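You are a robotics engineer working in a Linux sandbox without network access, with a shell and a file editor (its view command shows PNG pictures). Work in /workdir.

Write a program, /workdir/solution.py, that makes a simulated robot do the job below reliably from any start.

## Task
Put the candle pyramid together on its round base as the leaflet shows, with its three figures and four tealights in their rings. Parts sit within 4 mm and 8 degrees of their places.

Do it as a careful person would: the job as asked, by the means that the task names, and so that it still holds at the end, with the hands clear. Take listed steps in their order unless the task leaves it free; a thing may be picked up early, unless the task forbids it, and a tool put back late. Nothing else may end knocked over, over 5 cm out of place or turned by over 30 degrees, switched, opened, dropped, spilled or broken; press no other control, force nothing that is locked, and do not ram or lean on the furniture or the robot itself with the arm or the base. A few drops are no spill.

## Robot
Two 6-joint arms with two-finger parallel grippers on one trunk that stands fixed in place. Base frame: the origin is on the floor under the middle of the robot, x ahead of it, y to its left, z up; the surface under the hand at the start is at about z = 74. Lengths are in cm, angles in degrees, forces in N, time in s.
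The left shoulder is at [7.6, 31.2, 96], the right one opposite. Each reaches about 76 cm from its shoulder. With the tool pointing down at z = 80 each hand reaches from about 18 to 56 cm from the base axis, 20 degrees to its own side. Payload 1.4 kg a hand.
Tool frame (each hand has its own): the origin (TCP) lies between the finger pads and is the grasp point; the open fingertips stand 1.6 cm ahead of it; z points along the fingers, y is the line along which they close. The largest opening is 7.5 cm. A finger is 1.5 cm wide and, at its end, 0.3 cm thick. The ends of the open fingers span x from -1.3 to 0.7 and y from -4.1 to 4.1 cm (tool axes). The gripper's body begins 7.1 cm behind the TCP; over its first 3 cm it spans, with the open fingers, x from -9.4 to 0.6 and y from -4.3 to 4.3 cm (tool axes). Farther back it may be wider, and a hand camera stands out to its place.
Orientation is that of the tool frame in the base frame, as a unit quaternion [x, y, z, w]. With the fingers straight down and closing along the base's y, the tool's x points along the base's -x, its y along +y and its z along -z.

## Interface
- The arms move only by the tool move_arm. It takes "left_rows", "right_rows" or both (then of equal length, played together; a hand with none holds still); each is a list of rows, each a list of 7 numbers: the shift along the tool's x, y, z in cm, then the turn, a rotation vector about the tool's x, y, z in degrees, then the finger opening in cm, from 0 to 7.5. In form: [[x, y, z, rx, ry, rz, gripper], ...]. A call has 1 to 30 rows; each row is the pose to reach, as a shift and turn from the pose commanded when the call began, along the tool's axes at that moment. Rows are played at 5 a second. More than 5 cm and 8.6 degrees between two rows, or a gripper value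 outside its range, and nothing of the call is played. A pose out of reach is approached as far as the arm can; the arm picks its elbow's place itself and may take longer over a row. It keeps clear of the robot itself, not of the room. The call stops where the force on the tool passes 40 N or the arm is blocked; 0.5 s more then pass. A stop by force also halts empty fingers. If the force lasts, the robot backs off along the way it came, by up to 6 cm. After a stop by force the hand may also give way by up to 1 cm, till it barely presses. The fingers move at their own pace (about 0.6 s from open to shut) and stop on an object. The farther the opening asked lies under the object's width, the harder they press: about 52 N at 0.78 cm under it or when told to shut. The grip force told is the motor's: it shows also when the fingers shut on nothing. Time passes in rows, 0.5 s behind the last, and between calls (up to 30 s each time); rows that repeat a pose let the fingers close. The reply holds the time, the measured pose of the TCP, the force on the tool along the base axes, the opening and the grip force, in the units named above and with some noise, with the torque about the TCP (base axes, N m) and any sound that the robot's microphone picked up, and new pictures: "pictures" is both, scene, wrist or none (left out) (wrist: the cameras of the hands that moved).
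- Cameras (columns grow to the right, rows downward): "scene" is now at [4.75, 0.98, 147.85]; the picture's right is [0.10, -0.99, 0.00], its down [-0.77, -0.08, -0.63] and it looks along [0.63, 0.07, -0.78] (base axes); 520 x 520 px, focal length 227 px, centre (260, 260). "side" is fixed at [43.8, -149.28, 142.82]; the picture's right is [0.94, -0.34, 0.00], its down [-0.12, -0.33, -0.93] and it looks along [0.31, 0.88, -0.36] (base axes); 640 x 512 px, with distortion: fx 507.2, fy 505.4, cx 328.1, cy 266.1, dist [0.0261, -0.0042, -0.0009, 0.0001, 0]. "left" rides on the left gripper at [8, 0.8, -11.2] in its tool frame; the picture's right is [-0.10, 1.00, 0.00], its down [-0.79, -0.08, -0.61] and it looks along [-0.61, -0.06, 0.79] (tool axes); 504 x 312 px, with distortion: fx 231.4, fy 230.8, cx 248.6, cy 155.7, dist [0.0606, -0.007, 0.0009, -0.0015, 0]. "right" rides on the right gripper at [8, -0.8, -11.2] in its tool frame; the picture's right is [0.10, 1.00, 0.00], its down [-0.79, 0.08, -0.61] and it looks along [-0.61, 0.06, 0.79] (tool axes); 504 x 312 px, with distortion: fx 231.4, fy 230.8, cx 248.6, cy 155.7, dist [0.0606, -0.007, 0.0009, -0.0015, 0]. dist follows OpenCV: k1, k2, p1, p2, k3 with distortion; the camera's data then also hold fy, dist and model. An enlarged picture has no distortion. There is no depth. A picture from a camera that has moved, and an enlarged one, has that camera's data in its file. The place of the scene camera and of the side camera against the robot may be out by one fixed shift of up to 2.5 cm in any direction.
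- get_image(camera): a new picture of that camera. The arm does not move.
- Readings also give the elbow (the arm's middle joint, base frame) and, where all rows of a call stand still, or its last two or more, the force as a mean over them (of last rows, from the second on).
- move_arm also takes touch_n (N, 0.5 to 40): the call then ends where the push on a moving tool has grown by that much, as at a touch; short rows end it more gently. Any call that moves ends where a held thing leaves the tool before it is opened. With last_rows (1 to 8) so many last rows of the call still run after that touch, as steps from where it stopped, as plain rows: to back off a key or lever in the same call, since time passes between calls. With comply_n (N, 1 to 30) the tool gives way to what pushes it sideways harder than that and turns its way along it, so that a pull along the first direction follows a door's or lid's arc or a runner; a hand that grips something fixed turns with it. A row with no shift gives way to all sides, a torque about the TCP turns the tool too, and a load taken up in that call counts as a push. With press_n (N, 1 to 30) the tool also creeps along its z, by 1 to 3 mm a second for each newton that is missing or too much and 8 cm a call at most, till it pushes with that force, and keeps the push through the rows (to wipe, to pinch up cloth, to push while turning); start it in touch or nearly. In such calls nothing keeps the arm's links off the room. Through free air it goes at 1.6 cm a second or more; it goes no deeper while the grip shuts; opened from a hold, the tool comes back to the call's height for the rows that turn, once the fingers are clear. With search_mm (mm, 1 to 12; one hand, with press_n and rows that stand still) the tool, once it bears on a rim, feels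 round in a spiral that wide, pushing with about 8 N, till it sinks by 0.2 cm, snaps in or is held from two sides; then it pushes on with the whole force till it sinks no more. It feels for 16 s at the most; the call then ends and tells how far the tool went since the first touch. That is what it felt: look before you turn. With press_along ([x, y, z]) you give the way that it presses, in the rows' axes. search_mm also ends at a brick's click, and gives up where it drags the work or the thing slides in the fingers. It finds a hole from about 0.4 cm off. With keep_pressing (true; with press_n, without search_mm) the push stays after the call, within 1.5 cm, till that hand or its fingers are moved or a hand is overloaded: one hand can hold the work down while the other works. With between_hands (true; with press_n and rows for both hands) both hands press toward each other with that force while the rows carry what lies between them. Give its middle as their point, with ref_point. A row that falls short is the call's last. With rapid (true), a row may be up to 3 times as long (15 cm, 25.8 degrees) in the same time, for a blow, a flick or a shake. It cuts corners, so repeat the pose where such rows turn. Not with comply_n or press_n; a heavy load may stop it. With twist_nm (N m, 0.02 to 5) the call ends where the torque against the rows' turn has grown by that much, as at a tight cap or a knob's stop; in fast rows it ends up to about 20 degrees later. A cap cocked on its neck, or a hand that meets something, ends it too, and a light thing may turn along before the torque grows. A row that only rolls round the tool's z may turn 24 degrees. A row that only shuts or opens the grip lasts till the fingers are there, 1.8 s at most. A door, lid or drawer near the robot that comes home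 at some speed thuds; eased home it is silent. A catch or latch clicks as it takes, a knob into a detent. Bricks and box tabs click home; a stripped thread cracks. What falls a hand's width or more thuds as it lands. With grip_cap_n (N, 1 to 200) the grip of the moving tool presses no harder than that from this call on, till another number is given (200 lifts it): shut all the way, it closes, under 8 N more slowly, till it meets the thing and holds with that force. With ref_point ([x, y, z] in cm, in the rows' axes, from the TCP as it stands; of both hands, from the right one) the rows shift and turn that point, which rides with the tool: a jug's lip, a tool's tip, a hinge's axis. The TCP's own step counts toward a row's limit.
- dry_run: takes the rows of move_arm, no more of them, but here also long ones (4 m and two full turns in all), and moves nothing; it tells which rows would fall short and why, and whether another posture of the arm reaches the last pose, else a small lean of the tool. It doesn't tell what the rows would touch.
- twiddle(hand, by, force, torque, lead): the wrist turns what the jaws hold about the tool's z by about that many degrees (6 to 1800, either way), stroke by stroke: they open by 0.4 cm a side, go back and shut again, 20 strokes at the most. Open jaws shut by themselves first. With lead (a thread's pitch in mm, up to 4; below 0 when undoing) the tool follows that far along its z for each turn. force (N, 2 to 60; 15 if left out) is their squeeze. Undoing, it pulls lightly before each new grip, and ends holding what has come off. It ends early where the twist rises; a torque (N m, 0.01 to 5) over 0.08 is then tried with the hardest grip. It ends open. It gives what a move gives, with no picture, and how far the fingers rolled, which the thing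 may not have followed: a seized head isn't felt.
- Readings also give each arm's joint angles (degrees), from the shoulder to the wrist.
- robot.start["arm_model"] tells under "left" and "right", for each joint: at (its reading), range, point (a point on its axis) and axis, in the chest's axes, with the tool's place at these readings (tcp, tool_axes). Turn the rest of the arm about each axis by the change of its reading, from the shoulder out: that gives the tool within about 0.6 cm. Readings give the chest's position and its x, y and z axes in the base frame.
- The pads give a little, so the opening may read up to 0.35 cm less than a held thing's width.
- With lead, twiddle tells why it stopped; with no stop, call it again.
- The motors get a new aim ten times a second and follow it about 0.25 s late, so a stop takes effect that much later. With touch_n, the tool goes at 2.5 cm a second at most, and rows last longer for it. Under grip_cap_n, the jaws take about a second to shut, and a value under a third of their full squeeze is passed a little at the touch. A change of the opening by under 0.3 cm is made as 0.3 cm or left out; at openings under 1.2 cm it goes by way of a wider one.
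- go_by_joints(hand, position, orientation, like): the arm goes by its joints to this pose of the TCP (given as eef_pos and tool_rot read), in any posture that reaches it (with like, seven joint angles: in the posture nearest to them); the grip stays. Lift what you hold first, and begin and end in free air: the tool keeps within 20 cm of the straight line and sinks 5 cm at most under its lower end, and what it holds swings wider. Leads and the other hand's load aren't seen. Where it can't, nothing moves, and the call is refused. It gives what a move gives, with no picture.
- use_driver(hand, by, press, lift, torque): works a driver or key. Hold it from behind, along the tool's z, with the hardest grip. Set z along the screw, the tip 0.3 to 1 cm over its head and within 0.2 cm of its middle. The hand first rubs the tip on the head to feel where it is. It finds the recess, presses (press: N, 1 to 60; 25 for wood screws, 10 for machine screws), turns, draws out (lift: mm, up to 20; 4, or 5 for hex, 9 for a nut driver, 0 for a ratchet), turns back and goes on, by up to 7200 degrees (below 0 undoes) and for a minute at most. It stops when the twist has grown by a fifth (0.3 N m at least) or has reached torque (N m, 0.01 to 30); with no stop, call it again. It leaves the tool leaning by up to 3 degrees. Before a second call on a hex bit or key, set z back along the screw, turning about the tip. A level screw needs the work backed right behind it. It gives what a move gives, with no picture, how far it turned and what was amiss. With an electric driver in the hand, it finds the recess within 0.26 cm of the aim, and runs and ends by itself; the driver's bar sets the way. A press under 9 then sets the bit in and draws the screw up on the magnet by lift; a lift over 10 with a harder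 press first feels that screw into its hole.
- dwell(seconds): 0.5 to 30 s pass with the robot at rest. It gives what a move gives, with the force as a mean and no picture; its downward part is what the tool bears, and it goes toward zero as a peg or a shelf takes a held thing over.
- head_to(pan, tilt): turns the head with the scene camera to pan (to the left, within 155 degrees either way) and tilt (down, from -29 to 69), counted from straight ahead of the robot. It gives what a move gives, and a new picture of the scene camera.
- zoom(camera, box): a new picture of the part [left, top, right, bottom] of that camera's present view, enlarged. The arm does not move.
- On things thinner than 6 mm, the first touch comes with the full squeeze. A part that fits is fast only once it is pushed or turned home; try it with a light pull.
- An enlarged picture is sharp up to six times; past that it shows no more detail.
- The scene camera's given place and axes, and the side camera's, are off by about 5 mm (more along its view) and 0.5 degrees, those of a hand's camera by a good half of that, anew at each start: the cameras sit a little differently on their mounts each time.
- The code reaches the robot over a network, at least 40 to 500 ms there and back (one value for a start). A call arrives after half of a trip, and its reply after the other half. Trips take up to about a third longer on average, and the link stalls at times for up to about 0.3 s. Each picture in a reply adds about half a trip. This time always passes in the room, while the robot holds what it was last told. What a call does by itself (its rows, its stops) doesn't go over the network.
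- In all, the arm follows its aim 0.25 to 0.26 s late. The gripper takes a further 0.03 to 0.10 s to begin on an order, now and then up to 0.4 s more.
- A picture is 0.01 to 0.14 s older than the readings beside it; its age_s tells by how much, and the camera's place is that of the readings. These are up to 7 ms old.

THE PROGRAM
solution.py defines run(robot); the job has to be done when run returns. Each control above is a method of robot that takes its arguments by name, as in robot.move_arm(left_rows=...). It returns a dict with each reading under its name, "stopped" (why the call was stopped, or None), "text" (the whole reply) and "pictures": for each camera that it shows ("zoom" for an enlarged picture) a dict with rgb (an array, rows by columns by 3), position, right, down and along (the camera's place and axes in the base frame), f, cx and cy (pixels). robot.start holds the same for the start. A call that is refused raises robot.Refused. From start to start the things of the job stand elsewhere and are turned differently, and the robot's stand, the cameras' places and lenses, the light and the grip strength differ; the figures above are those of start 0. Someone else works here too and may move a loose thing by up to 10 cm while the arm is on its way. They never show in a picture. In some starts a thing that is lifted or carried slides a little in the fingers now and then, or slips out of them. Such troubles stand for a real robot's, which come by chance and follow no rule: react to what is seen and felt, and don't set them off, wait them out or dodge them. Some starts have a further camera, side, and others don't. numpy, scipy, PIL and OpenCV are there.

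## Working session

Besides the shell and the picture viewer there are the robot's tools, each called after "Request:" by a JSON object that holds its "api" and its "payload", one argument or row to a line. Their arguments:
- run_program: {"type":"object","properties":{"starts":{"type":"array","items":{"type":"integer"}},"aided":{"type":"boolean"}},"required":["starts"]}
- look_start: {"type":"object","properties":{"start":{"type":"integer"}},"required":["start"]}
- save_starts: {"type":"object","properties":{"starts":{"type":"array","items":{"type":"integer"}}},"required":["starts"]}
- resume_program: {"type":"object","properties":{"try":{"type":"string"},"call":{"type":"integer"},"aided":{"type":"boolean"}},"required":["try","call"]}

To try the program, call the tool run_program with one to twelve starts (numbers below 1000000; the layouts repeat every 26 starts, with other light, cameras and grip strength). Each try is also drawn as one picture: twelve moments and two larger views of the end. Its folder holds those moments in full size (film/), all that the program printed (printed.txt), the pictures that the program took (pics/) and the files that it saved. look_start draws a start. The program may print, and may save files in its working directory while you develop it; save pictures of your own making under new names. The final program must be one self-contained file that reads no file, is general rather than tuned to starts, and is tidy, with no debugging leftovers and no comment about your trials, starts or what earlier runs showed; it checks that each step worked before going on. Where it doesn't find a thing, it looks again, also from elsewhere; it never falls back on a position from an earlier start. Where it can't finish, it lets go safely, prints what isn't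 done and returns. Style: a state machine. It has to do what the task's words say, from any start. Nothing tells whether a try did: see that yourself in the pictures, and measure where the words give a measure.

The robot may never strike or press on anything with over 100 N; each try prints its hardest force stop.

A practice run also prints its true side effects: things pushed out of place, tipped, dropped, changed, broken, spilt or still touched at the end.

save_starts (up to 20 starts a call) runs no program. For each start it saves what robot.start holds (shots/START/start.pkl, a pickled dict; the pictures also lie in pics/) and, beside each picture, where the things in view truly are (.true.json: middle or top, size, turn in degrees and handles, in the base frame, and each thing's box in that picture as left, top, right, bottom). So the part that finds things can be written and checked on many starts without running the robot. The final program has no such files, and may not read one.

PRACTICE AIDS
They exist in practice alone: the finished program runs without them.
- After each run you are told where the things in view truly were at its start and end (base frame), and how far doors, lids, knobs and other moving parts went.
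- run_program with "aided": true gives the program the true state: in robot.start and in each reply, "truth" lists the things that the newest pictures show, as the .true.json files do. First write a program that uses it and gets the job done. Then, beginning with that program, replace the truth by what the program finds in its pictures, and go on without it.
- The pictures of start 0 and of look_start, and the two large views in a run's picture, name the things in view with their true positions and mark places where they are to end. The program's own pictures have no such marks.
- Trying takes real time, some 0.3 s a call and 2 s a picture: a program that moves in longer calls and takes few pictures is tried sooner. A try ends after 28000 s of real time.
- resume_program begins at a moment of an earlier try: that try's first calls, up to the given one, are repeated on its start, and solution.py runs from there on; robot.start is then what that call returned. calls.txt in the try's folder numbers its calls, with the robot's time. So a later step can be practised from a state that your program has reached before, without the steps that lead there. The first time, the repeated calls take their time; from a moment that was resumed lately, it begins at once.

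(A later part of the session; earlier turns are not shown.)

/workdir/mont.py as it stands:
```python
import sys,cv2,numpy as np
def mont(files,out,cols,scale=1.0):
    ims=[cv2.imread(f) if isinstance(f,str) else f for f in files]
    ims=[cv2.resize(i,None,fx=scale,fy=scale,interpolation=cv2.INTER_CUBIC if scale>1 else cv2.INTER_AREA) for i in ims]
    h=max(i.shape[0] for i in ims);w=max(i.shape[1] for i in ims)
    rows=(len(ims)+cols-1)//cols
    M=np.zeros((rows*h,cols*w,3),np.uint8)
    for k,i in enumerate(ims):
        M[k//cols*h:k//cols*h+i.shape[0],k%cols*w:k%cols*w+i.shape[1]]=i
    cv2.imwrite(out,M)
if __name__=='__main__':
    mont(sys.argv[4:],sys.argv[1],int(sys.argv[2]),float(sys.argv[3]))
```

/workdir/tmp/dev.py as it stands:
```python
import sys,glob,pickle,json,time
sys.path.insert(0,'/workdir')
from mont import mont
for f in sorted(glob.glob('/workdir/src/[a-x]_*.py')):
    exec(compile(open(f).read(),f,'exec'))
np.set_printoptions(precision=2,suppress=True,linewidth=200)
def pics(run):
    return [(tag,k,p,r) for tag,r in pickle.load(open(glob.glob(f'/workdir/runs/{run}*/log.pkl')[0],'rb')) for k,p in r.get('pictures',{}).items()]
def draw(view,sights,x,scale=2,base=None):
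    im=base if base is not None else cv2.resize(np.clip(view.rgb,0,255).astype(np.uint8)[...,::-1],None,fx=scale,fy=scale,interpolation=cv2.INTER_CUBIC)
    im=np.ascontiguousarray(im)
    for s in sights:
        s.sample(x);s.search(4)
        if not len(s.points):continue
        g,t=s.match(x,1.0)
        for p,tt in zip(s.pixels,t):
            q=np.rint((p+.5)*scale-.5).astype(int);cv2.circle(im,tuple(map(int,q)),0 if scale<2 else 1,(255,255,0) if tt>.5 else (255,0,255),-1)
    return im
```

Request:
{"api": "run_program", "payload": {
  "starts": [26,28,29,30,31,32,33,34,35,36,37,38],
  "aided": true
}}

```text
start 26: the program ran to its end; ended at 32 s after 22 calls; force stops 0; side effects: none; picture: runs/008_start26/film.png
truly, at the start (base frame, cm): round pyramid base middle [51.5, 7.0, 75.5], turned -90.0 degrees; pyramid spindle middle [60.0, 24.0, 81.7], turned -90.0 degrees; turned pyramid pillar middle [54.0, 24.0, 79.9], turned -90.0 degrees; turned pyramid pillar middle [48.0, 24.0, 79.9], turned -90.0 degrees; red cross beam middle [66.3, 32.0, 76.2], turned -90.0 degrees; white pyramid turntable middle [55.7, 36.5, 76.7], turned -90.0 degrees; turned snowman figure middle [43.3, 34.5, 77.6], turned -90.0 degrees; turned fir figure middle [35.5, 39.4, 76.6], turned -69.0 degrees; turned fir figure middle [43.3, 29.0, 77.6], turned -90.0 degrees; wooden fan wheel middle [61.5, -25.6, 77.6], turned -56.0 degrees; red pyramid tealight middle [43.0, -10.8, 75.8], turned -90.0 degrees; red pyramid tealight middle [44.0, -20.0, 75.8], turned -2.0 degrees; red pyramid tealight middle [46.3, -32.2, 74.8], turned -40.0 degrees; red pyramid tealight middle [53.7, -10.5, 75.8], turned -90.0 degrees; fan wheel board middle [54.5, -18.0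, 75.2], turned -90.0 degrees; pillar board middle [54.5, 32.0, 75.2], turned -90.0 degrees
truly, at the end (base frame, cm): round pyramid base middle [51.5, 7.0, 75.5], turned -90.0 degrees; pyramid spindle middle [60.0, 24.0, 81.7], turned -90.0 degrees; turned pyramid pillar middle [54.0, 24.0, 79.9], turned -90.0 degrees; turned pyramid pillar middle [48.0, 24.0, 79.9], turned -90.0 degrees; red cross beam middle [66.3, 32.0, 76.2], turned -90.0 degrees; white pyramid turntable middle [55.7, 36.5, 76.7], turned -90.0 degrees; turned snowman figure middle [43.3, 34.5, 77.6], turned -90.0 degrees; turned fir figure middle [35.5, 39.4, 76.6], turned -69.0 degrees; turned fir figure middle [43.3, 29.0, 77.6], turned -90.0 degrees; wooden fan wheel middle [61.5, -25.6, 77.6], turned -56.0 degrees; red pyramid tealight middle [43.0, -10.8, 75.8], turned -90.0 degrees; red pyramid tealight middle [44.0, -20.0, 75.8], turned -2.0 degrees; red pyramid tealight middle [46.3, -32.2, 74.8], turned -40.0 degrees; red pyramid tealight middle [53.7, -10.5, 75.8], turned -90.0 degrees

start 28: the program ran to its end; ended at 36 s after 22 calls; force stops 0; side effects: none; picture: runs/008_start28/film.png
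truly, at the start (base frame, cm): round pyramid base middle [51.5, 12.0, 75.5], turned -90.0 degrees; pyramid spindle middle [60.0, 29.0, 81.7], turned -90.0 degrees; turned pyramid pillar middle [54.0, 29.0, 79.9], turned -90.0 degrees; turned pyramid pillar middle [48.0, 29.0, 79.9], turned -90.0 degrees; red cross beam middle [66.3, 37.0, 76.2], turned -90.0 degrees; white pyramid turntable middle [55.7, 41.5, 76.7], turned -90.0 degrees; turned snowman figure middle [50.4, 33.1, 77.6], turned -1.0 degrees; turned fir figure middle [47.0, 49.3, 76.6], turned 2.0 degrees; turned fir figure middle [47.6, 43.1, 77.6], turned 98.0 degrees; wooden fan wheel middle [59.7, -14.5, 77.6], turned -90.0 degrees; red pyramid tealight middle [43.0, -5.8, 75.8], turned -90.0 degrees; red pyramid tealight middle [43.0, -13.0, 75.8], turned -90.0 degrees; red pyramid tealight middle [38.7, -20.5, 75.4], turned 32.0 degrees; red pyramid tealight middle [50.0, -5.8, 75.8], turned -90.0 degrees; pillar board middle [54.5, 37.0, 75.2], turned -90.0 degrees; fan wheel board middle [54.5, -13.0, 75.2], turned -90.0 degrees
truly, at the end (base frame, cm): round pyramid base middle [51.5, 12.0, 75.5], turned -90.0 degrees; pyramid spindle middle [60.0, 29.0, 81.7], turned -90.0 degrees; turned pyramid pillar middle [54.0, 29.0, 79.9], turned -90.0 degrees; turned pyramid pillar middle [48.0, 29.0, 79.9], turned -90.0 degrees; red cross beam middle [66.3, 37.0, 76.2], turned -90.0 degrees; white pyramid turntable middle [55.7, 41.5, 76.7], turned -90.0 degrees; turned snowman figure middle [50.4, 33.1, 77.6], turned -1.0 degrees; turned fir figure middle [47.0, 49.3, 76.6], turned 2.0 degrees; turned fir figure middle [47.6, 43.1, 77.6], turned 98.0 degrees; wooden fan wheel middle [59.7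, -14.5, 77.6], turned -90.0 degrees; red pyramid tealight middle [43.0, -5.8, 75.8], turned -90.0 degrees; red pyramid tealight middle [43.0, -13.0, 75.8], turned -90.0 degrees; red pyramid tealight middle [38.7, -20.5, 75.4], turned 32.0 degrees; red pyramid tealight middle [50.0, -5.8, 75.8], turned -90.0 degrees

start 29: the program ran to its end; ended at 35 s after 22 calls; force stops 0; side effects: none; picture: runs/008_start29/film.png
truly, at the start (base frame, cm): round pyramid base middle [51.5, -3.0, 75.5], turned -90.0 degrees; pyramid spindle middle [60.0, 14.0, 81.7], turned -90.0 degrees; turned pyramid pillar middle [54.0, 14.0, 79.9], turned -90.0 degrees; turned pyramid pillar middle [48.0, 14.0, 79.9], turned -90.0 degrees; red cross beam middle [66.3, 22.0, 76.2], turned -90.0 degrees; white pyramid turntable middle [55.7, 26.5, 76.7], turned -90.0 degrees; turned snowman figure middle [45.7, 20.6, 77.6], turned 21.0 degrees; turned fir figure middle [44.1, 33.7, 76.6], turned -110.0 degrees; turned fir figure middle [52.9, 18.5, 77.6], turned 39.0 degrees; wooden fan wheel middle [62.3, -28.8, 77.6], turned 93.0 degrees; red pyramid tealight middle [43.0, -20.8, 75.8], turned -90.0 degrees; red pyramid tealight middle [47.2, -30.1, 75.8], turned 1.0 degrees; red pyramid tealight middle [43.3, -41.2, 74.8], turned -180.0 degrees; red pyramid tealight middle [50.0, -20.8, 75.8], turned -90.0 degrees; pillar board middle [54.5, 22.0, 75.2], turned -90.0 degrees; fan wheel board middle [54.5, -28.0, 75.2], turned -90.0 degrees
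truly, at the end (base frame, cm): round pyramid base middle [51.5, -3.0, 75.5], turned -90.0 degrees; pyramid spindle middle [60.0, 14.0, 81.7], turned -90.0 degrees; turned pyramid pillar middle [54.0, 14.0, 79.9], turned -90.0 degrees; turned pyramid pillar middle [48.0, 14.0, 79.9], turned -90.0 degrees; red cross beam middle [66.3, 22.0, 76.2], turned -90.0 degrees; white pyramid turntable middle [55.7, 26.5, 76.7], turned -90.0 degrees; turned snowman figure middle [45.7, 20.6, 77.6], turned 21.0 degrees; turned fir figure middle [44.1, 33.7, 76.6], turned -110.0 degrees; turned fir figure middle [52.9, 18.5, 77.6], turned 39.0 degrees; wooden fan wheel middle [62.3, -28.8, 77.6], turned 93.0 degrees; red pyramid tealight middle [43.0, -20.8, 75.8], turned -90.0 degrees; red pyramid tealight middle [47.2, -30.1, 75.8], turned 1.0 degrees; red pyramid tealight middle [43.3, -41.2, 74.8], turned -180.0 degrees; red pyramid tealight middle [50.0, -20.8, 75.8], turned -90.0 degrees

start 30: the program ran to its end; ended at 33 s after 22 calls; force stops 0; side effects: none; picture: runs/008_start30/film.png
truly, at the start (base frame, cm): round pyramid base middle [51.5, -3.0, 75.5], turned -90.0 degrees; pyramid spindle middle [59.5, 12.4, 81.7], turned -92.0 degrees; turned pyramid pillar middle [53.5, 12.5, 79.9], turned -92.0 degrees; turned pyramid pillar middle [47.5, 12.7, 79.9], turned -92.0 degrees; red cross beam middle [66.0, 20.2, 76.2], turned -92.0 degrees; white pyramid turntable middle [55.5, 25.0, 76.7], turned -92.0 degrees; turned snowman figure middle [43.5, 21.8, 77.6], turned -32.0 degrees; turned fir figure middle [33.4, 22.7, 76.6], turned 107.0 degrees; turned fir figure middle [45.5, 17.6, 77.6], turned 179.0 degrees; wooden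 fan wheel middle [59.7, -29.5, 77.6], turned -90.0 degrees; red pyramid tealight middle [43.0, -20.8, 75.8], turned -90.0 degrees; red pyramid tealight middle [43.0, -28.0, 75.8], turned -90.0 degrees; red pyramid tealight middle [39.3, -37.9, 75.5], turned -178.0 degrees; red pyramid tealight middle [50.0, -20.8, 75.8], turned -90.0 degrees; fan wheel board middle [54.5, -28.0, 75.2], turned -90.0 degrees; pillar board middle [54.2, 20.5, 75.2], turned -92.0 degrees
truly, at the end (base frame, cm): round pyramid base middle [51.5, -3.0, 75.5], turned -90.0 degrees; pyramid spindle middle [59.5, 12.4, 81.7], turned -92.0 degrees; turned pyramid pillar middle [53.5, 12.5, 79.9], turned -92.0 degrees; turned pyramid pillar middle [47.5, 12.7, 79.9], turned -92.0 degrees; red cross beam middle [66.0, 20.2, 76.2], turned -92.0 degrees; white pyramid turntable middle [55.5, 25.0, 76.7], turned -92.0 degrees; turned snowman figure middle [43.5, 21.8, 77.6], turned -32.0 degrees; turned fir figure middle [33.4, 22.7, 76.6], turned 107.0 degrees; turned fir figure middle [45.5, 17.6, 77.6], turned 179.0 degrees; wooden fan wheel middle [59.7, -29.5, 77.6], turned -90.0 degrees; red pyramid tealight middle [43.0, -20.8, 75.8], turned -90.0 degrees; red pyramid tealight middle [43.0, -28.0, 75.8], turned -90.0 degrees; red pyramid tealight middle [39.3, -37.9, 75.5], turned -178.0 degrees; red pyramid tealight middle [50.0, -20.8, 75.8], turned -90.0 degrees

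start 31: the program ran to its end; ended at 34 s after 22 calls; force stops 0; side effects: none; picture: runs/008_start31/film.png
truly, at the start (base frame, cm): round pyramid base middle [51.5, 7.0, 75.5], turned -90.0 degrees; pyramid spindle middle [59.7, 24.8, 81.7], turned -93.0 degrees; turned pyramid pillar middle [53.7, 25.1, 79.9], turned -93.0 degrees; turned pyramid pillar middle [47.7, 25.3, 79.9], turned -93.0 degrees; red cross beam middle [66.4, 32.5, 76.2], turned -93.0 degrees; white pyramid turntable middle [56.0, 37.5, 76.7], turned -93.0 degrees; turned snowman figure middle [47.7, 36.4, 77.6], turned 92.0 degrees; turned fir figure middle [49.8, 48.4, 76.6], turned -172.0 degrees; turned fir figure middle [43.7, 24.9, 77.6], turned -116.0 degrees; wooden fan wheel middle [61.4, -18.1, 77.7], turned 2.0 degrees; red pyramid tealight middle [43.0, -10.8, 75.8], turned -90.0 degrees; red pyramid tealight middle [43.0, -18.0, 75.8], turned -90.0 degrees; red pyramid tealight middle [46.4, -29.7, 75.4], turned 21.0 degrees; red pyramid tealight middle [50.0, -10.8, 75.8], turned -90.0 degrees; fan wheel board middle [54.5, -18.0, 75.2], turned -90.0 degrees; pillar board middle [54.6, 33.0, 75.2], turned -93.0 degrees
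truly, at the end (base frame, cm): round pyramid base middle [51.5, 7.0, 75.5], turned -90.0 degrees; pyramid spindle middle [59.7, 24.8, 81.7], turned -93.0 degrees; turned pyramid pillar middle [53.7, 25.1, 79.9], turned -93.0 degrees; turned pyramid pillar middle [47.7, 25.3, 79.9], turned -93.0 degrees; red cross beam middle [66.4, 32.5, 76.2], turned -93.0 degrees; white pyramid turntable middle [56.0, 37.5, 76.7], turned -93.0 degrees; turned snowman figure middle [47.7, 36.4, 77.6], turned 92.0 degrees; turned fir figure middle [49.8, 48.4, 76.6], turned -172.0 degrees; turned fir figure middle [43.7, 24.9, 77.6], turned -116.0 degrees; wooden fan wheel middle [61.4, -18.1, 77.7], turned 2.0 degrees; red pyramid tealight middle [43.0, -10.8, 75.8], turned -90.0 degrees; red pyramid tealight middle [43.0, -18.0, 75.8], turned -90.0 degrees; red pyramid tealight middle [46.4, -29.7, 75.4], turned 21.0 degrees; red pyramid tealight middle [50.0, -10.8, 75.8], turned -90.0 degrees

start 32: the program ran to its end; ended at 40 s after 22 calls; force stops 0; side effects: none; picture: runs/008_start32/film.png
truly, at the start (base frame, cm): round pyramid base middle [53.1, 3.2, 75.5], turned -91.0 degrees; pyramid spindle middle [59.8, 19.1, 81.7], turned -92.0 degrees; turned pyramid pillar middle [53.8, 19.3, 79.9], turned -92.0 degrees; turned pyramid pillar middle [47.8, 19.5, 79.9], turned -92.0 degrees; red cross beam middle [66.4, 26.9, 76.2], turned -92.0 degrees; white pyramid turntable middle [55.9, 31.8, 76.7], turned -92.0 degrees; turned snowman figure middle [43.5, 30.2, 77.6], turned -92.0 degrees; turned fir figure middle [39.0, 31.4, 76.6], turned 10.0 degrees; turned fir figure middle [47.3, 25.2, 77.6], turned -37.0 degrees; wooden fan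 wheel middle [59.7, -24.5, 77.6], turned -90.0 degrees; red pyramid tealight middle [43.0, -15.8, 75.8], turned -90.0 degrees; red pyramid tealight middle [43.0, -23.0, 75.8], turned -90.0 degrees; red pyramid tealight middle [44.3, -35.3, 75.3], turned -151.0 degrees; red pyramid tealight middle [50.0, -15.8, 75.8], turned -90.0 degrees; fan wheel board middle [54.5, -23.0, 75.2], turned -90.0 degrees; pillar board middle [54.6, 27.3, 75.2], turned -92.0 degrees
truly, at the end (base frame, cm): round pyramid base middle [53.1, 3.2, 75.5], turned -91.0 degrees; pyramid spindle middle [59.8, 19.1, 81.7], turned -92.0 degrees; turned pyramid pillar middle [53.8, 19.3, 79.9], turned -92.0 degrees; turned pyramid pillar middle [47.8, 19.5, 79.9], turned -92.0 degrees; red cross beam middle [66.4, 26.9, 76.2], turned -92.0 degrees; white pyramid turntable middle [55.9, 31.8, 76.7], turned -92.0 degrees; turned snowman figure middle [43.5, 30.2, 77.6], turned -92.0 degrees; turned fir figure middle [39.0, 31.4, 76.6], turned 10.0 degrees; turned fir figure middle [47.3, 25.2, 77.6], turned -37.0 degrees; wooden fan wheel middle [59.7, -24.5, 77.6], turned -90.0 degrees; red pyramid tealight middle [43.0, -15.8, 75.8], turned -90.0 degrees; red pyramid tealight middle [43.0, -23.0, 75.8], turned -90.0 degrees; red pyramid tealight middle [44.3, -35.3, 75.3], turned -151.0 degrees; red pyramid tealight middle [50.0, -15.8, 75.8], turned -90.0 degrees

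start 33: the program ran to its end; ended at 39 s after 22 calls; force stops 0; side effects: none; picture: runs/008_start33/film.png
truly, at the start (base frame, cm): round pyramid base middle [51.5, -3.0, 75.5], turned -90.0 degrees; pyramid spindle middle [60.0, 14.0, 81.7], turned -90.0 degrees; turned pyramid pillar middle [54.0, 14.0, 79.9], turned -90.0 degrees; turned pyramid pillar middle [48.0, 14.0, 79.9], turned -90.0 degrees; red cross beam middle [66.3, 22.0, 76.2], turned -90.0 degrees; white pyramid turntable middle [55.7, 26.5, 76.7], turned -90.0 degrees; turned snowman figure middle [46.5, 28.8, 77.6], turned 169.0 degrees; turned fir figure middle [46.9, 34.5, 76.6], turned -140.0 degrees; turned fir figure middle [47.7, 19.4, 77.6], turned -106.0 degrees; wooden fan wheel middle [59.7, -29.5, 77.6], turned -90.0 degrees; red pyramid tealight middle [43.0, -20.8, 75.8], turned -90.0 degrees; red pyramid tealight middle [43.0, -28.0, 75.8], turned -90.0 degrees; red pyramid tealight middle [46.2, -35.2, 75.8], turned -33.0 degrees; red pyramid tealight middle [50.0, -20.8, 75.8], turned -90.0 degrees; fan wheel board middle [54.5, -28.0, 75.2], turned -90.0 degrees; pillar board middle [54.5, 22.0, 75.2], turned -90.0 degrees
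truly, at the end (base frame, cm): round pyramid base middle [51.5, -3.0, 75.5], turned -90.0 degrees; pyramid spindle middle [60.0, 14.0, 81.7], turned -90.0 degrees; turned pyramid pillar middle [54.0, 14.0, 79.9], turned -90.0 degrees; turned pyramid pillar middle [48.0, 14.0, 79.9], turned -90.0 degrees; red cross beam middle [66.3, 22.0, 76.2], turned -90.0 degrees; white pyramid turntable middle [55.7, 26.5, 76.7], turned -90.0 degrees; turned snowman figure middle [46.5, 28.8, 77.6], turned 169.0 degrees; turned fir figure middle [46.9, 34.5, 76.6], turned -140.0 degrees; turned fir figure middle [47.7, 19.4, 77.6], turned -106.0 degrees; wooden fan wheel middle [59.7, -29.5, 77.6], turned -90.0 degrees; red pyramid tealight middle [43.0, -20.8, 75.8], turned -90.0 degrees; red pyramid tealight middle [43.0, -28.0, 75.8], turned -90.0 degrees; red pyramid tealight middle [46.2, -35.2, 75.8], turned -33.0 degrees; red pyramid tealight middle [50.0, -20.8, 75.8], turned -90.0 degrees

start 34: the program ran to its end; ended at 41 s after 22 calls; force stops 0; side effects: none; picture: runs/008_start34/film.png
truly, at the start (base frame, cm): round pyramid base middle [52.4, 2.6, 75.5], turned -90.0 degrees; pyramid spindle middle [59.9, 17.8, 81.7], turned -91.0 degrees; turned pyramid pillar middle [53.9, 17.9, 79.9], turned -91.0 degrees; turned pyramid pillar middle [47.9, 18.0, 79.9], turned -91.0 degrees; red cross beam middle [66.3, 25.7, 76.2], turned -91.0 degrees; white pyramid turntable middle [55.8, 30.3, 76.7], turned -91.0 degrees; turned snowman figure middle [47.2, 33.0, 77.6], turned -164.0 degrees; turned fir figure middle [35.4, 38.8, 76.6], turned 150.0 degrees; turned fir figure middle [50.6, 22.0, 77.6], turned -30.0 degrees; wooden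 fan wheel middle [59.7, -24.5, 77.6], turned -90.0 degrees; red pyramid tealight middle [43.0, -15.8, 75.8], turned -90.0 degrees; red pyramid tealight middle [43.0, -23.0, 75.8], turned -90.0 degrees; red pyramid tealight middle [39.4, -32.0, 75.6], turned -82.0 degrees; red pyramid tealight middle [50.0, -15.8, 75.8], turned -90.0 degrees; fan wheel board middle [54.5, -23.0, 75.2], turned -90.0 degrees; pillar board middle [54.5, 25.9, 75.2], turned -91.0 degrees
truly, at the end (base frame, cm): round pyramid base middle [52.4, 2.6, 75.5], turned -90.0 degrees; pyramid spindle middle [59.9, 17.8, 81.7], turned -91.0 degrees; turned pyramid pillar middle [53.9, 17.9, 79.9], turned -91.0 degrees; turned pyramid pillar middle [47.9, 18.0, 79.9], turned -91.0 degrees; red cross beam middle [66.3, 25.7, 76.2], turned -91.0 degrees; white pyramid turntable middle [55.8, 30.3, 76.7], turned -91.0 degrees; turned snowman figure middle [47.2, 33.0, 77.6], turned -164.0 degrees; turned fir figure middle [35.4, 38.8, 76.6], turned 150.0 degrees; turned fir figure middle [50.6, 22.0, 77.6], turned -30.0 degrees; wooden fan wheel middle [59.7, -24.5, 77.6], turned -90.0 degrees; red pyramid tealight middle [43.0, -15.8, 75.8], turned -90.0 degrees; red pyramid tealight middle [43.0, -23.0, 75.8], turned -90.0 degrees; red pyramid tealight middle [39.4, -32.0, 75.6], turned -82.0 degrees; red pyramid tealight middle [50.0, -15.8, 75.8], turned -90.0 degrees

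start 35: the program ran to its end; ended at 32 s after 22 calls; force stops 0; side effects: none; picture: runs/008_start35/film.png
truly, at the start (base frame, cm): round pyramid base middle [53.7, 7.6, 75.5], turned -90.0 degrees; pyramid spindle middle [60.0, 24.0, 81.7], turned -90.0 degrees; turned pyramid pillar middle [54.0, 24.0, 79.9], turned -90.0 degrees; turned pyramid pillar middle [48.0, 24.0, 79.9], turned -90.0 degrees; red cross beam middle [66.3, 32.0, 76.2], turned -90.0 degrees; white pyramid turntable middle [55.7, 36.5, 76.7], turned -90.0 degrees; turned snowman figure middle [43.6, 29.9, 77.6], turned -75.0 degrees; turned fir figure middle [49.4, 46.1, 76.6], turned 118.0 degrees; turned fir figure middle [44.4, 25.4, 77.6], turned 25.0 degrees; wooden fan wheel middle [59.7, -19.5, 77.6], turned -90.0 degrees; red pyramid tealight middle [43.0, -10.8, 75.8], turned -90.0 degrees; red pyramid tealight middle [43.0, -18.0, 75.8], turned -90.0 degrees; red pyramid tealight middle [42.0, -32.2, 74.8], turned -22.0 degrees; red pyramid tealight middle [50.0, -10.8, 75.8], turned -90.0 degrees; pillar board middle [54.5, 32.0, 75.2], turned -90.0 degrees
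truly, at the end (base frame, cm): round pyramid base middle [53.7, 7.6, 75.5], turned -90.0 degrees; pyramid spindle middle [60.0, 24.0, 81.7], turned -90.0 degrees; turned pyramid pillar middle [54.0, 24.0, 79.9], turned -90.0 degrees; turned pyramid pillar middle [48.0, 24.0, 79.9], turned -90.0 degrees; red cross beam middle [66.3, 32.0, 76.2], turned -90.0 degrees; white pyramid turntable middle [55.7, 36.5, 76.7], turned -90.0 degrees; turned snowman figure middle [43.6, 29.9, 77.6], turned -75.0 degrees; turned fir figure middle [49.4, 46.1, 76.6], turned 118.0 degrees; turned fir figure middle [44.4, 25.4, 77.6], turned 25.0 degrees; wooden fan wheel middle [59.7, -19.5, 77.6], turned -90.0 degrees; red pyramid tealight middle [43.0, -10.8, 75.8], turned -90.0 degrees; red pyramid tealight middle [43.0, -18.0, 75.8], turned -90.0 degrees; red pyramid tealight middle [42.0, -32.2, 74.8], turned -22.0 degrees; red pyramid tealight middle [50.0, -10.8, 75.8], turned -90.0 degrees

start 36: the program ran to its end; ended at 34 s after 22 calls; force stops 0; side effects: none; picture: runs/008_start36/film.png
truly, at the start (base frame, cm): round pyramid base middle [51.5, 2.0, 75.5], turned -90.0 degrees; pyramid spindle middle [60.0, 19.7, 81.7], turned -90.0 degrees; turned pyramid pillar middle [54.0, 19.7, 79.9], turned -90.0 degrees; turned pyramid pillar middle [48.0, 19.7, 79.9], turned -90.0 degrees; red cross beam middle [66.3, 27.7, 76.2], turned -90.0 degrees; white pyramid turntable middle [55.7, 32.2, 76.7], turned -90.0 degrees; turned snowman figure middle [47.2, 34.6, 77.6], turned 52.0 degrees; turned fir figure middle [39.6, 43.3, 76.6], turned -37.0 degrees; turned fir figure middle [47.2, 26.5, 77.6], turned -91.0 degrees; wooden fan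 wheel middle [59.7, -24.5, 77.6], turned -90.0 degrees; red pyramid tealight middle [43.0, -15.8, 75.8], turned -90.0 degrees; red pyramid tealight middle [43.0, -23.0, 75.8], turned -90.0 degrees; red pyramid tealight middle [49.3, -35.8, 74.8], turned -79.0 degrees; red pyramid tealight middle [50.0, -15.8, 75.8], turned -90.0 degrees; fan wheel board middle [54.5, -23.0, 75.2], turned -90.0 degrees; pillar board middle [54.5, 27.7, 75.2], turned -90.0 degrees
truly, at the end (base frame, cm): round pyramid base middle [51.5, 2.0, 75.5], turned -90.0 degrees; pyramid spindle middle [60.0, 19.7, 81.7], turned -90.0 degrees; turned pyramid pillar middle [54.0, 19.7, 79.9], turned -90.0 degrees; turned pyramid pillar middle [48.0, 19.7, 79.9], turned -90.0 degrees; red cross beam middle [66.3, 27.7, 76.2], turned -90.0 degrees; white pyramid turntable middle [55.7, 32.2, 76.7], turned -90.0 degrees; turned snowman figure middle [47.2, 34.6, 77.6], turned 52.0 degrees; turned fir figure middle [39.6, 43.3, 76.6], turned -37.0 degrees; turned fir figure middle [47.2, 26.5, 77.6], turned -91.0 degrees; wooden fan wheel middle [59.7, -24.5, 77.6], turned -90.0 degrees; red pyramid tealight middle [43.0, -15.8, 75.8], turned -90.0 degrees; red pyramid tealight middle [43.0, -23.0, 75.8], turned -90.0 degrees; red pyramid tealight middle [49.3, -35.8, 74.8], turned -79.0 degrees; red pyramid tealight middle [50.0, -15.8, 75.8], turned -90.0 degrees

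start 37: the program ran to its end; ended at 34 s after 22 calls; force stops 0; side effects: none; picture: runs/008_start37/film.png
truly, at the start (base frame, cm): round pyramid base middle [51.5, -3.0, 75.5], turned -90.0 degrees; pyramid spindle middle [59.7, 15.3, 81.7], turned -93.0 degrees; turned pyramid pillar middle [53.7, 15.6, 79.9], turned -93.0 degrees; turned pyramid pillar middle [47.7, 15.9, 79.9], turned -93.0 degrees; red cross beam middle [66.4, 23.1, 76.2], turned -93.0 degrees; white pyramid turntable middle [51.7, 23.8, 76.7], turned -7.0 degrees; turned snowman figure middle [43.5, 26.6, 77.6], turned -93.0 degrees; turned fir figure middle [40.6, 39.4, 76.6], turned -127.0 degrees; turned fir figure middle [43.3, 21.1, 77.6], turned -93.0 degrees; wooden fan wheel middle [59.7, -29.5, 77.6], turned -90.0 degrees; red pyramid tealight middle [43.0, -20.8, 75.8], turned -90.0 degrees; red pyramid tealight middle [43.0, -28.0, 75.8], turned -90.0 degrees; red pyramid tealight middle [47.5, -34.9, 75.8], turned 10.0 degrees; red pyramid tealight middle [50.0, -20.8, 75.8], turned -90.0 degrees; fan wheel board middle [54.5, -28.0, 75.2], turned -90.0 degrees; pillar board middle [54.6, 23.6, 75.2], turned -93.0 degrees
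truly, at the end (base frame, cm): round pyramid base middle [51.5, -3.0, 75.5], turned -90.0 degrees; pyramid spindle middle [59.7, 15.3, 81.7], turned -93.0 degrees; turned pyramid pillar middle [53.7, 15.6, 79.9], turned -93.0 degrees; turned pyramid pillar middle [47.7, 15.9, 79.9], turned -93.0 degrees; red cross beam middle [66.4, 23.1, 76.2], turned -93.0 degrees; white pyramid turntable middle [51.7, 23.8, 76.7], turned -7.0 degrees; turned snowman figure middle [43.5, 26.6, 77.6], turned -93.0 degrees; turned fir figure middle [40.6, 39.4, 76.6], turned -127.0 degrees; turned fir figure middle [43.3, 21.1, 77.6], turned -93.0 degrees; wooden fan wheel middle [59.7, -29.5, 77.6], turned -90.0 degrees; red pyramid tealight middle [43.0, -20.8, 75.8], turned -90.0 degrees; red pyramid tealight middle [43.0, -28.0, 75.8], turned -90.0 degrees; red pyramid tealight middle [47.5, -34.9, 75.8], turned 10.0 degrees; red pyramid tealight middle [50.0, -20.8, 75.8], turned -90.0 degrees

start 38: the program ran to its end; ended at 35 s after 22 calls; force stops 0; side effects: none; picture: runs/008_start38/film.png
truly, at the start (base frame, cm): round pyramid base middle [53.1, -2.0, 75.5], turned -86.0 degrees; pyramid spindle middle [60.0, 14.0, 81.7], turned -90.0 degrees; turned pyramid pillar middle [54.0, 14.0, 79.9], turned -90.0 degrees; turned pyramid pillar middle [48.0, 14.0, 79.9], turned -90.0 degrees; red cross beam middle [66.3, 22.0, 76.2], turned -90.0 degrees; white pyramid turntable middle [55.7, 26.5, 76.7], turned -90.0 degrees; turned snowman figure middle [44.2, 16.4, 77.6], turned 79.0 degrees; turned fir figure middle [44.5, 38.1, 74.8], turned 164.0 degrees; turned fir figure middle [50.2, 18.5, 77.6], turned 78.0 degrees; wooden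 fan wheel middle [62.6, -27.5, 77.6], turned -104.0 degrees; red pyramid tealight middle [43.0, -20.8, 75.8], turned -90.0 degrees; red pyramid tealight middle [43.0, -28.0, 75.8], turned -90.0 degrees; red pyramid tealight middle [43.3, -40.9, 74.8], turned -124.0 degrees; red pyramid tealight middle [50.0, -20.8, 75.8], turned -90.0 degrees; pillar board middle [54.5, 22.0, 75.2], turned -90.0 degrees; fan wheel board middle [54.5, -28.0, 75.2], turned -90.0 degrees
truly, at the end (base frame, cm): round pyramid base middle [53.1, -2.0, 75.5], turned -86.0 degrees; pyramid spindle middle [60.0, 14.0, 81.7], turned -90.0 degrees; turned pyramid pillar middle [54.0, 14.0, 79.9], turned -90.0 degrees; turned pyramid pillar middle [48.0, 14.0, 79.9], turned -90.0 degrees; red cross beam middle [66.3, 22.0, 76.2], turned -90.0 degrees; white pyramid turntable middle [55.7, 26.5, 76.7], turned -90.0 degrees; turned snowman figure middle [44.2, 16.4, 77.6], turned 79.0 degrees; turned fir figure middle [44.5, 38.1, 74.8], turned 164.0 degrees; turned fir figure middle [50.2, 18.5, 77.6], turned 78.0 degrees; wooden fan wheel middle [62.6, -27.5, 77.6], turned -104.0 degrees; red pyramid tealight middle [43.0, -20.8, 75.8], turned -90.0 degrees; red pyramid tealight middle [43.0, -28.0, 75.8], turned -90.0 degrees; red pyramid tealight middle [43.3, -40.9, 74.8], turned -124.0 degrees; red pyramid tealight middle [50.0, -20.8, 75.8], turned -90.0 degrees
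```

```bash
cd /workdir && python3 - <<'E'
exec(open('tmp/dev.py').read())
ims=[]
for s in (26,28,31,33,34,38):
    P=pics(f'008_start{s}')
    t=[p for tag,k,p,r in P if tag=='tile']
    if s==26: print([(p['f'],p['cx'],p['cy'],p['rgb'].shape) for p in t],[ (p['f'],p['cx'],p['cy']) for tag,k,p,r in P if tag=='head'])
    ims.append(np.hstack([p['rgb'] for p in t])[...,::-1])
mont(ims,'tmp/a.png',2,0.5)
E
```

```text
[(866.2, 820.0, 280.0, (520, 520, 3)), (866.2, 300.0, 280.0, (520, 520, 3)), (866.2, -220.0, 280.0, (520, 520, 3))] [(216.5, 260.0, 260.0)]
```

View /workdir/tmp/a.png

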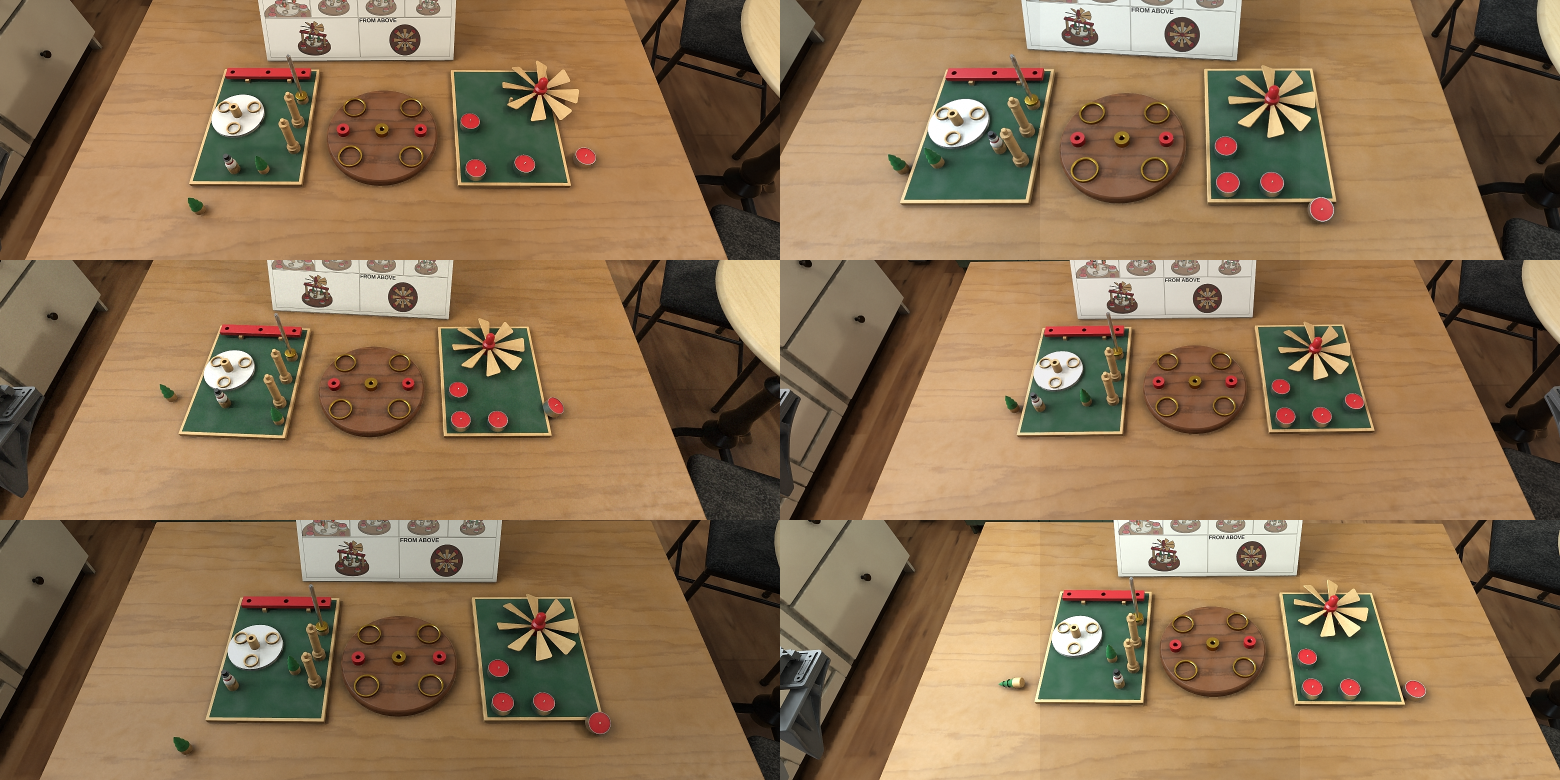

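```bash
cd /workdir && python3 - <<'E'
exec(open('tmp/dev.py').read())
ims=[]
P=pics(f'008_start26')
for tags in (('open','openz','narrowz'),('board','base')):
  for h in ('left','right'):
    ims+=[p['rgb'][...,::-1] for tag,k,p,r in P if tag in tags and (p['position'][1]>7)==(h=='left')][:3]
mont(ims,'tmp/a.png',3,1)
E
```

```text
(no output)
```

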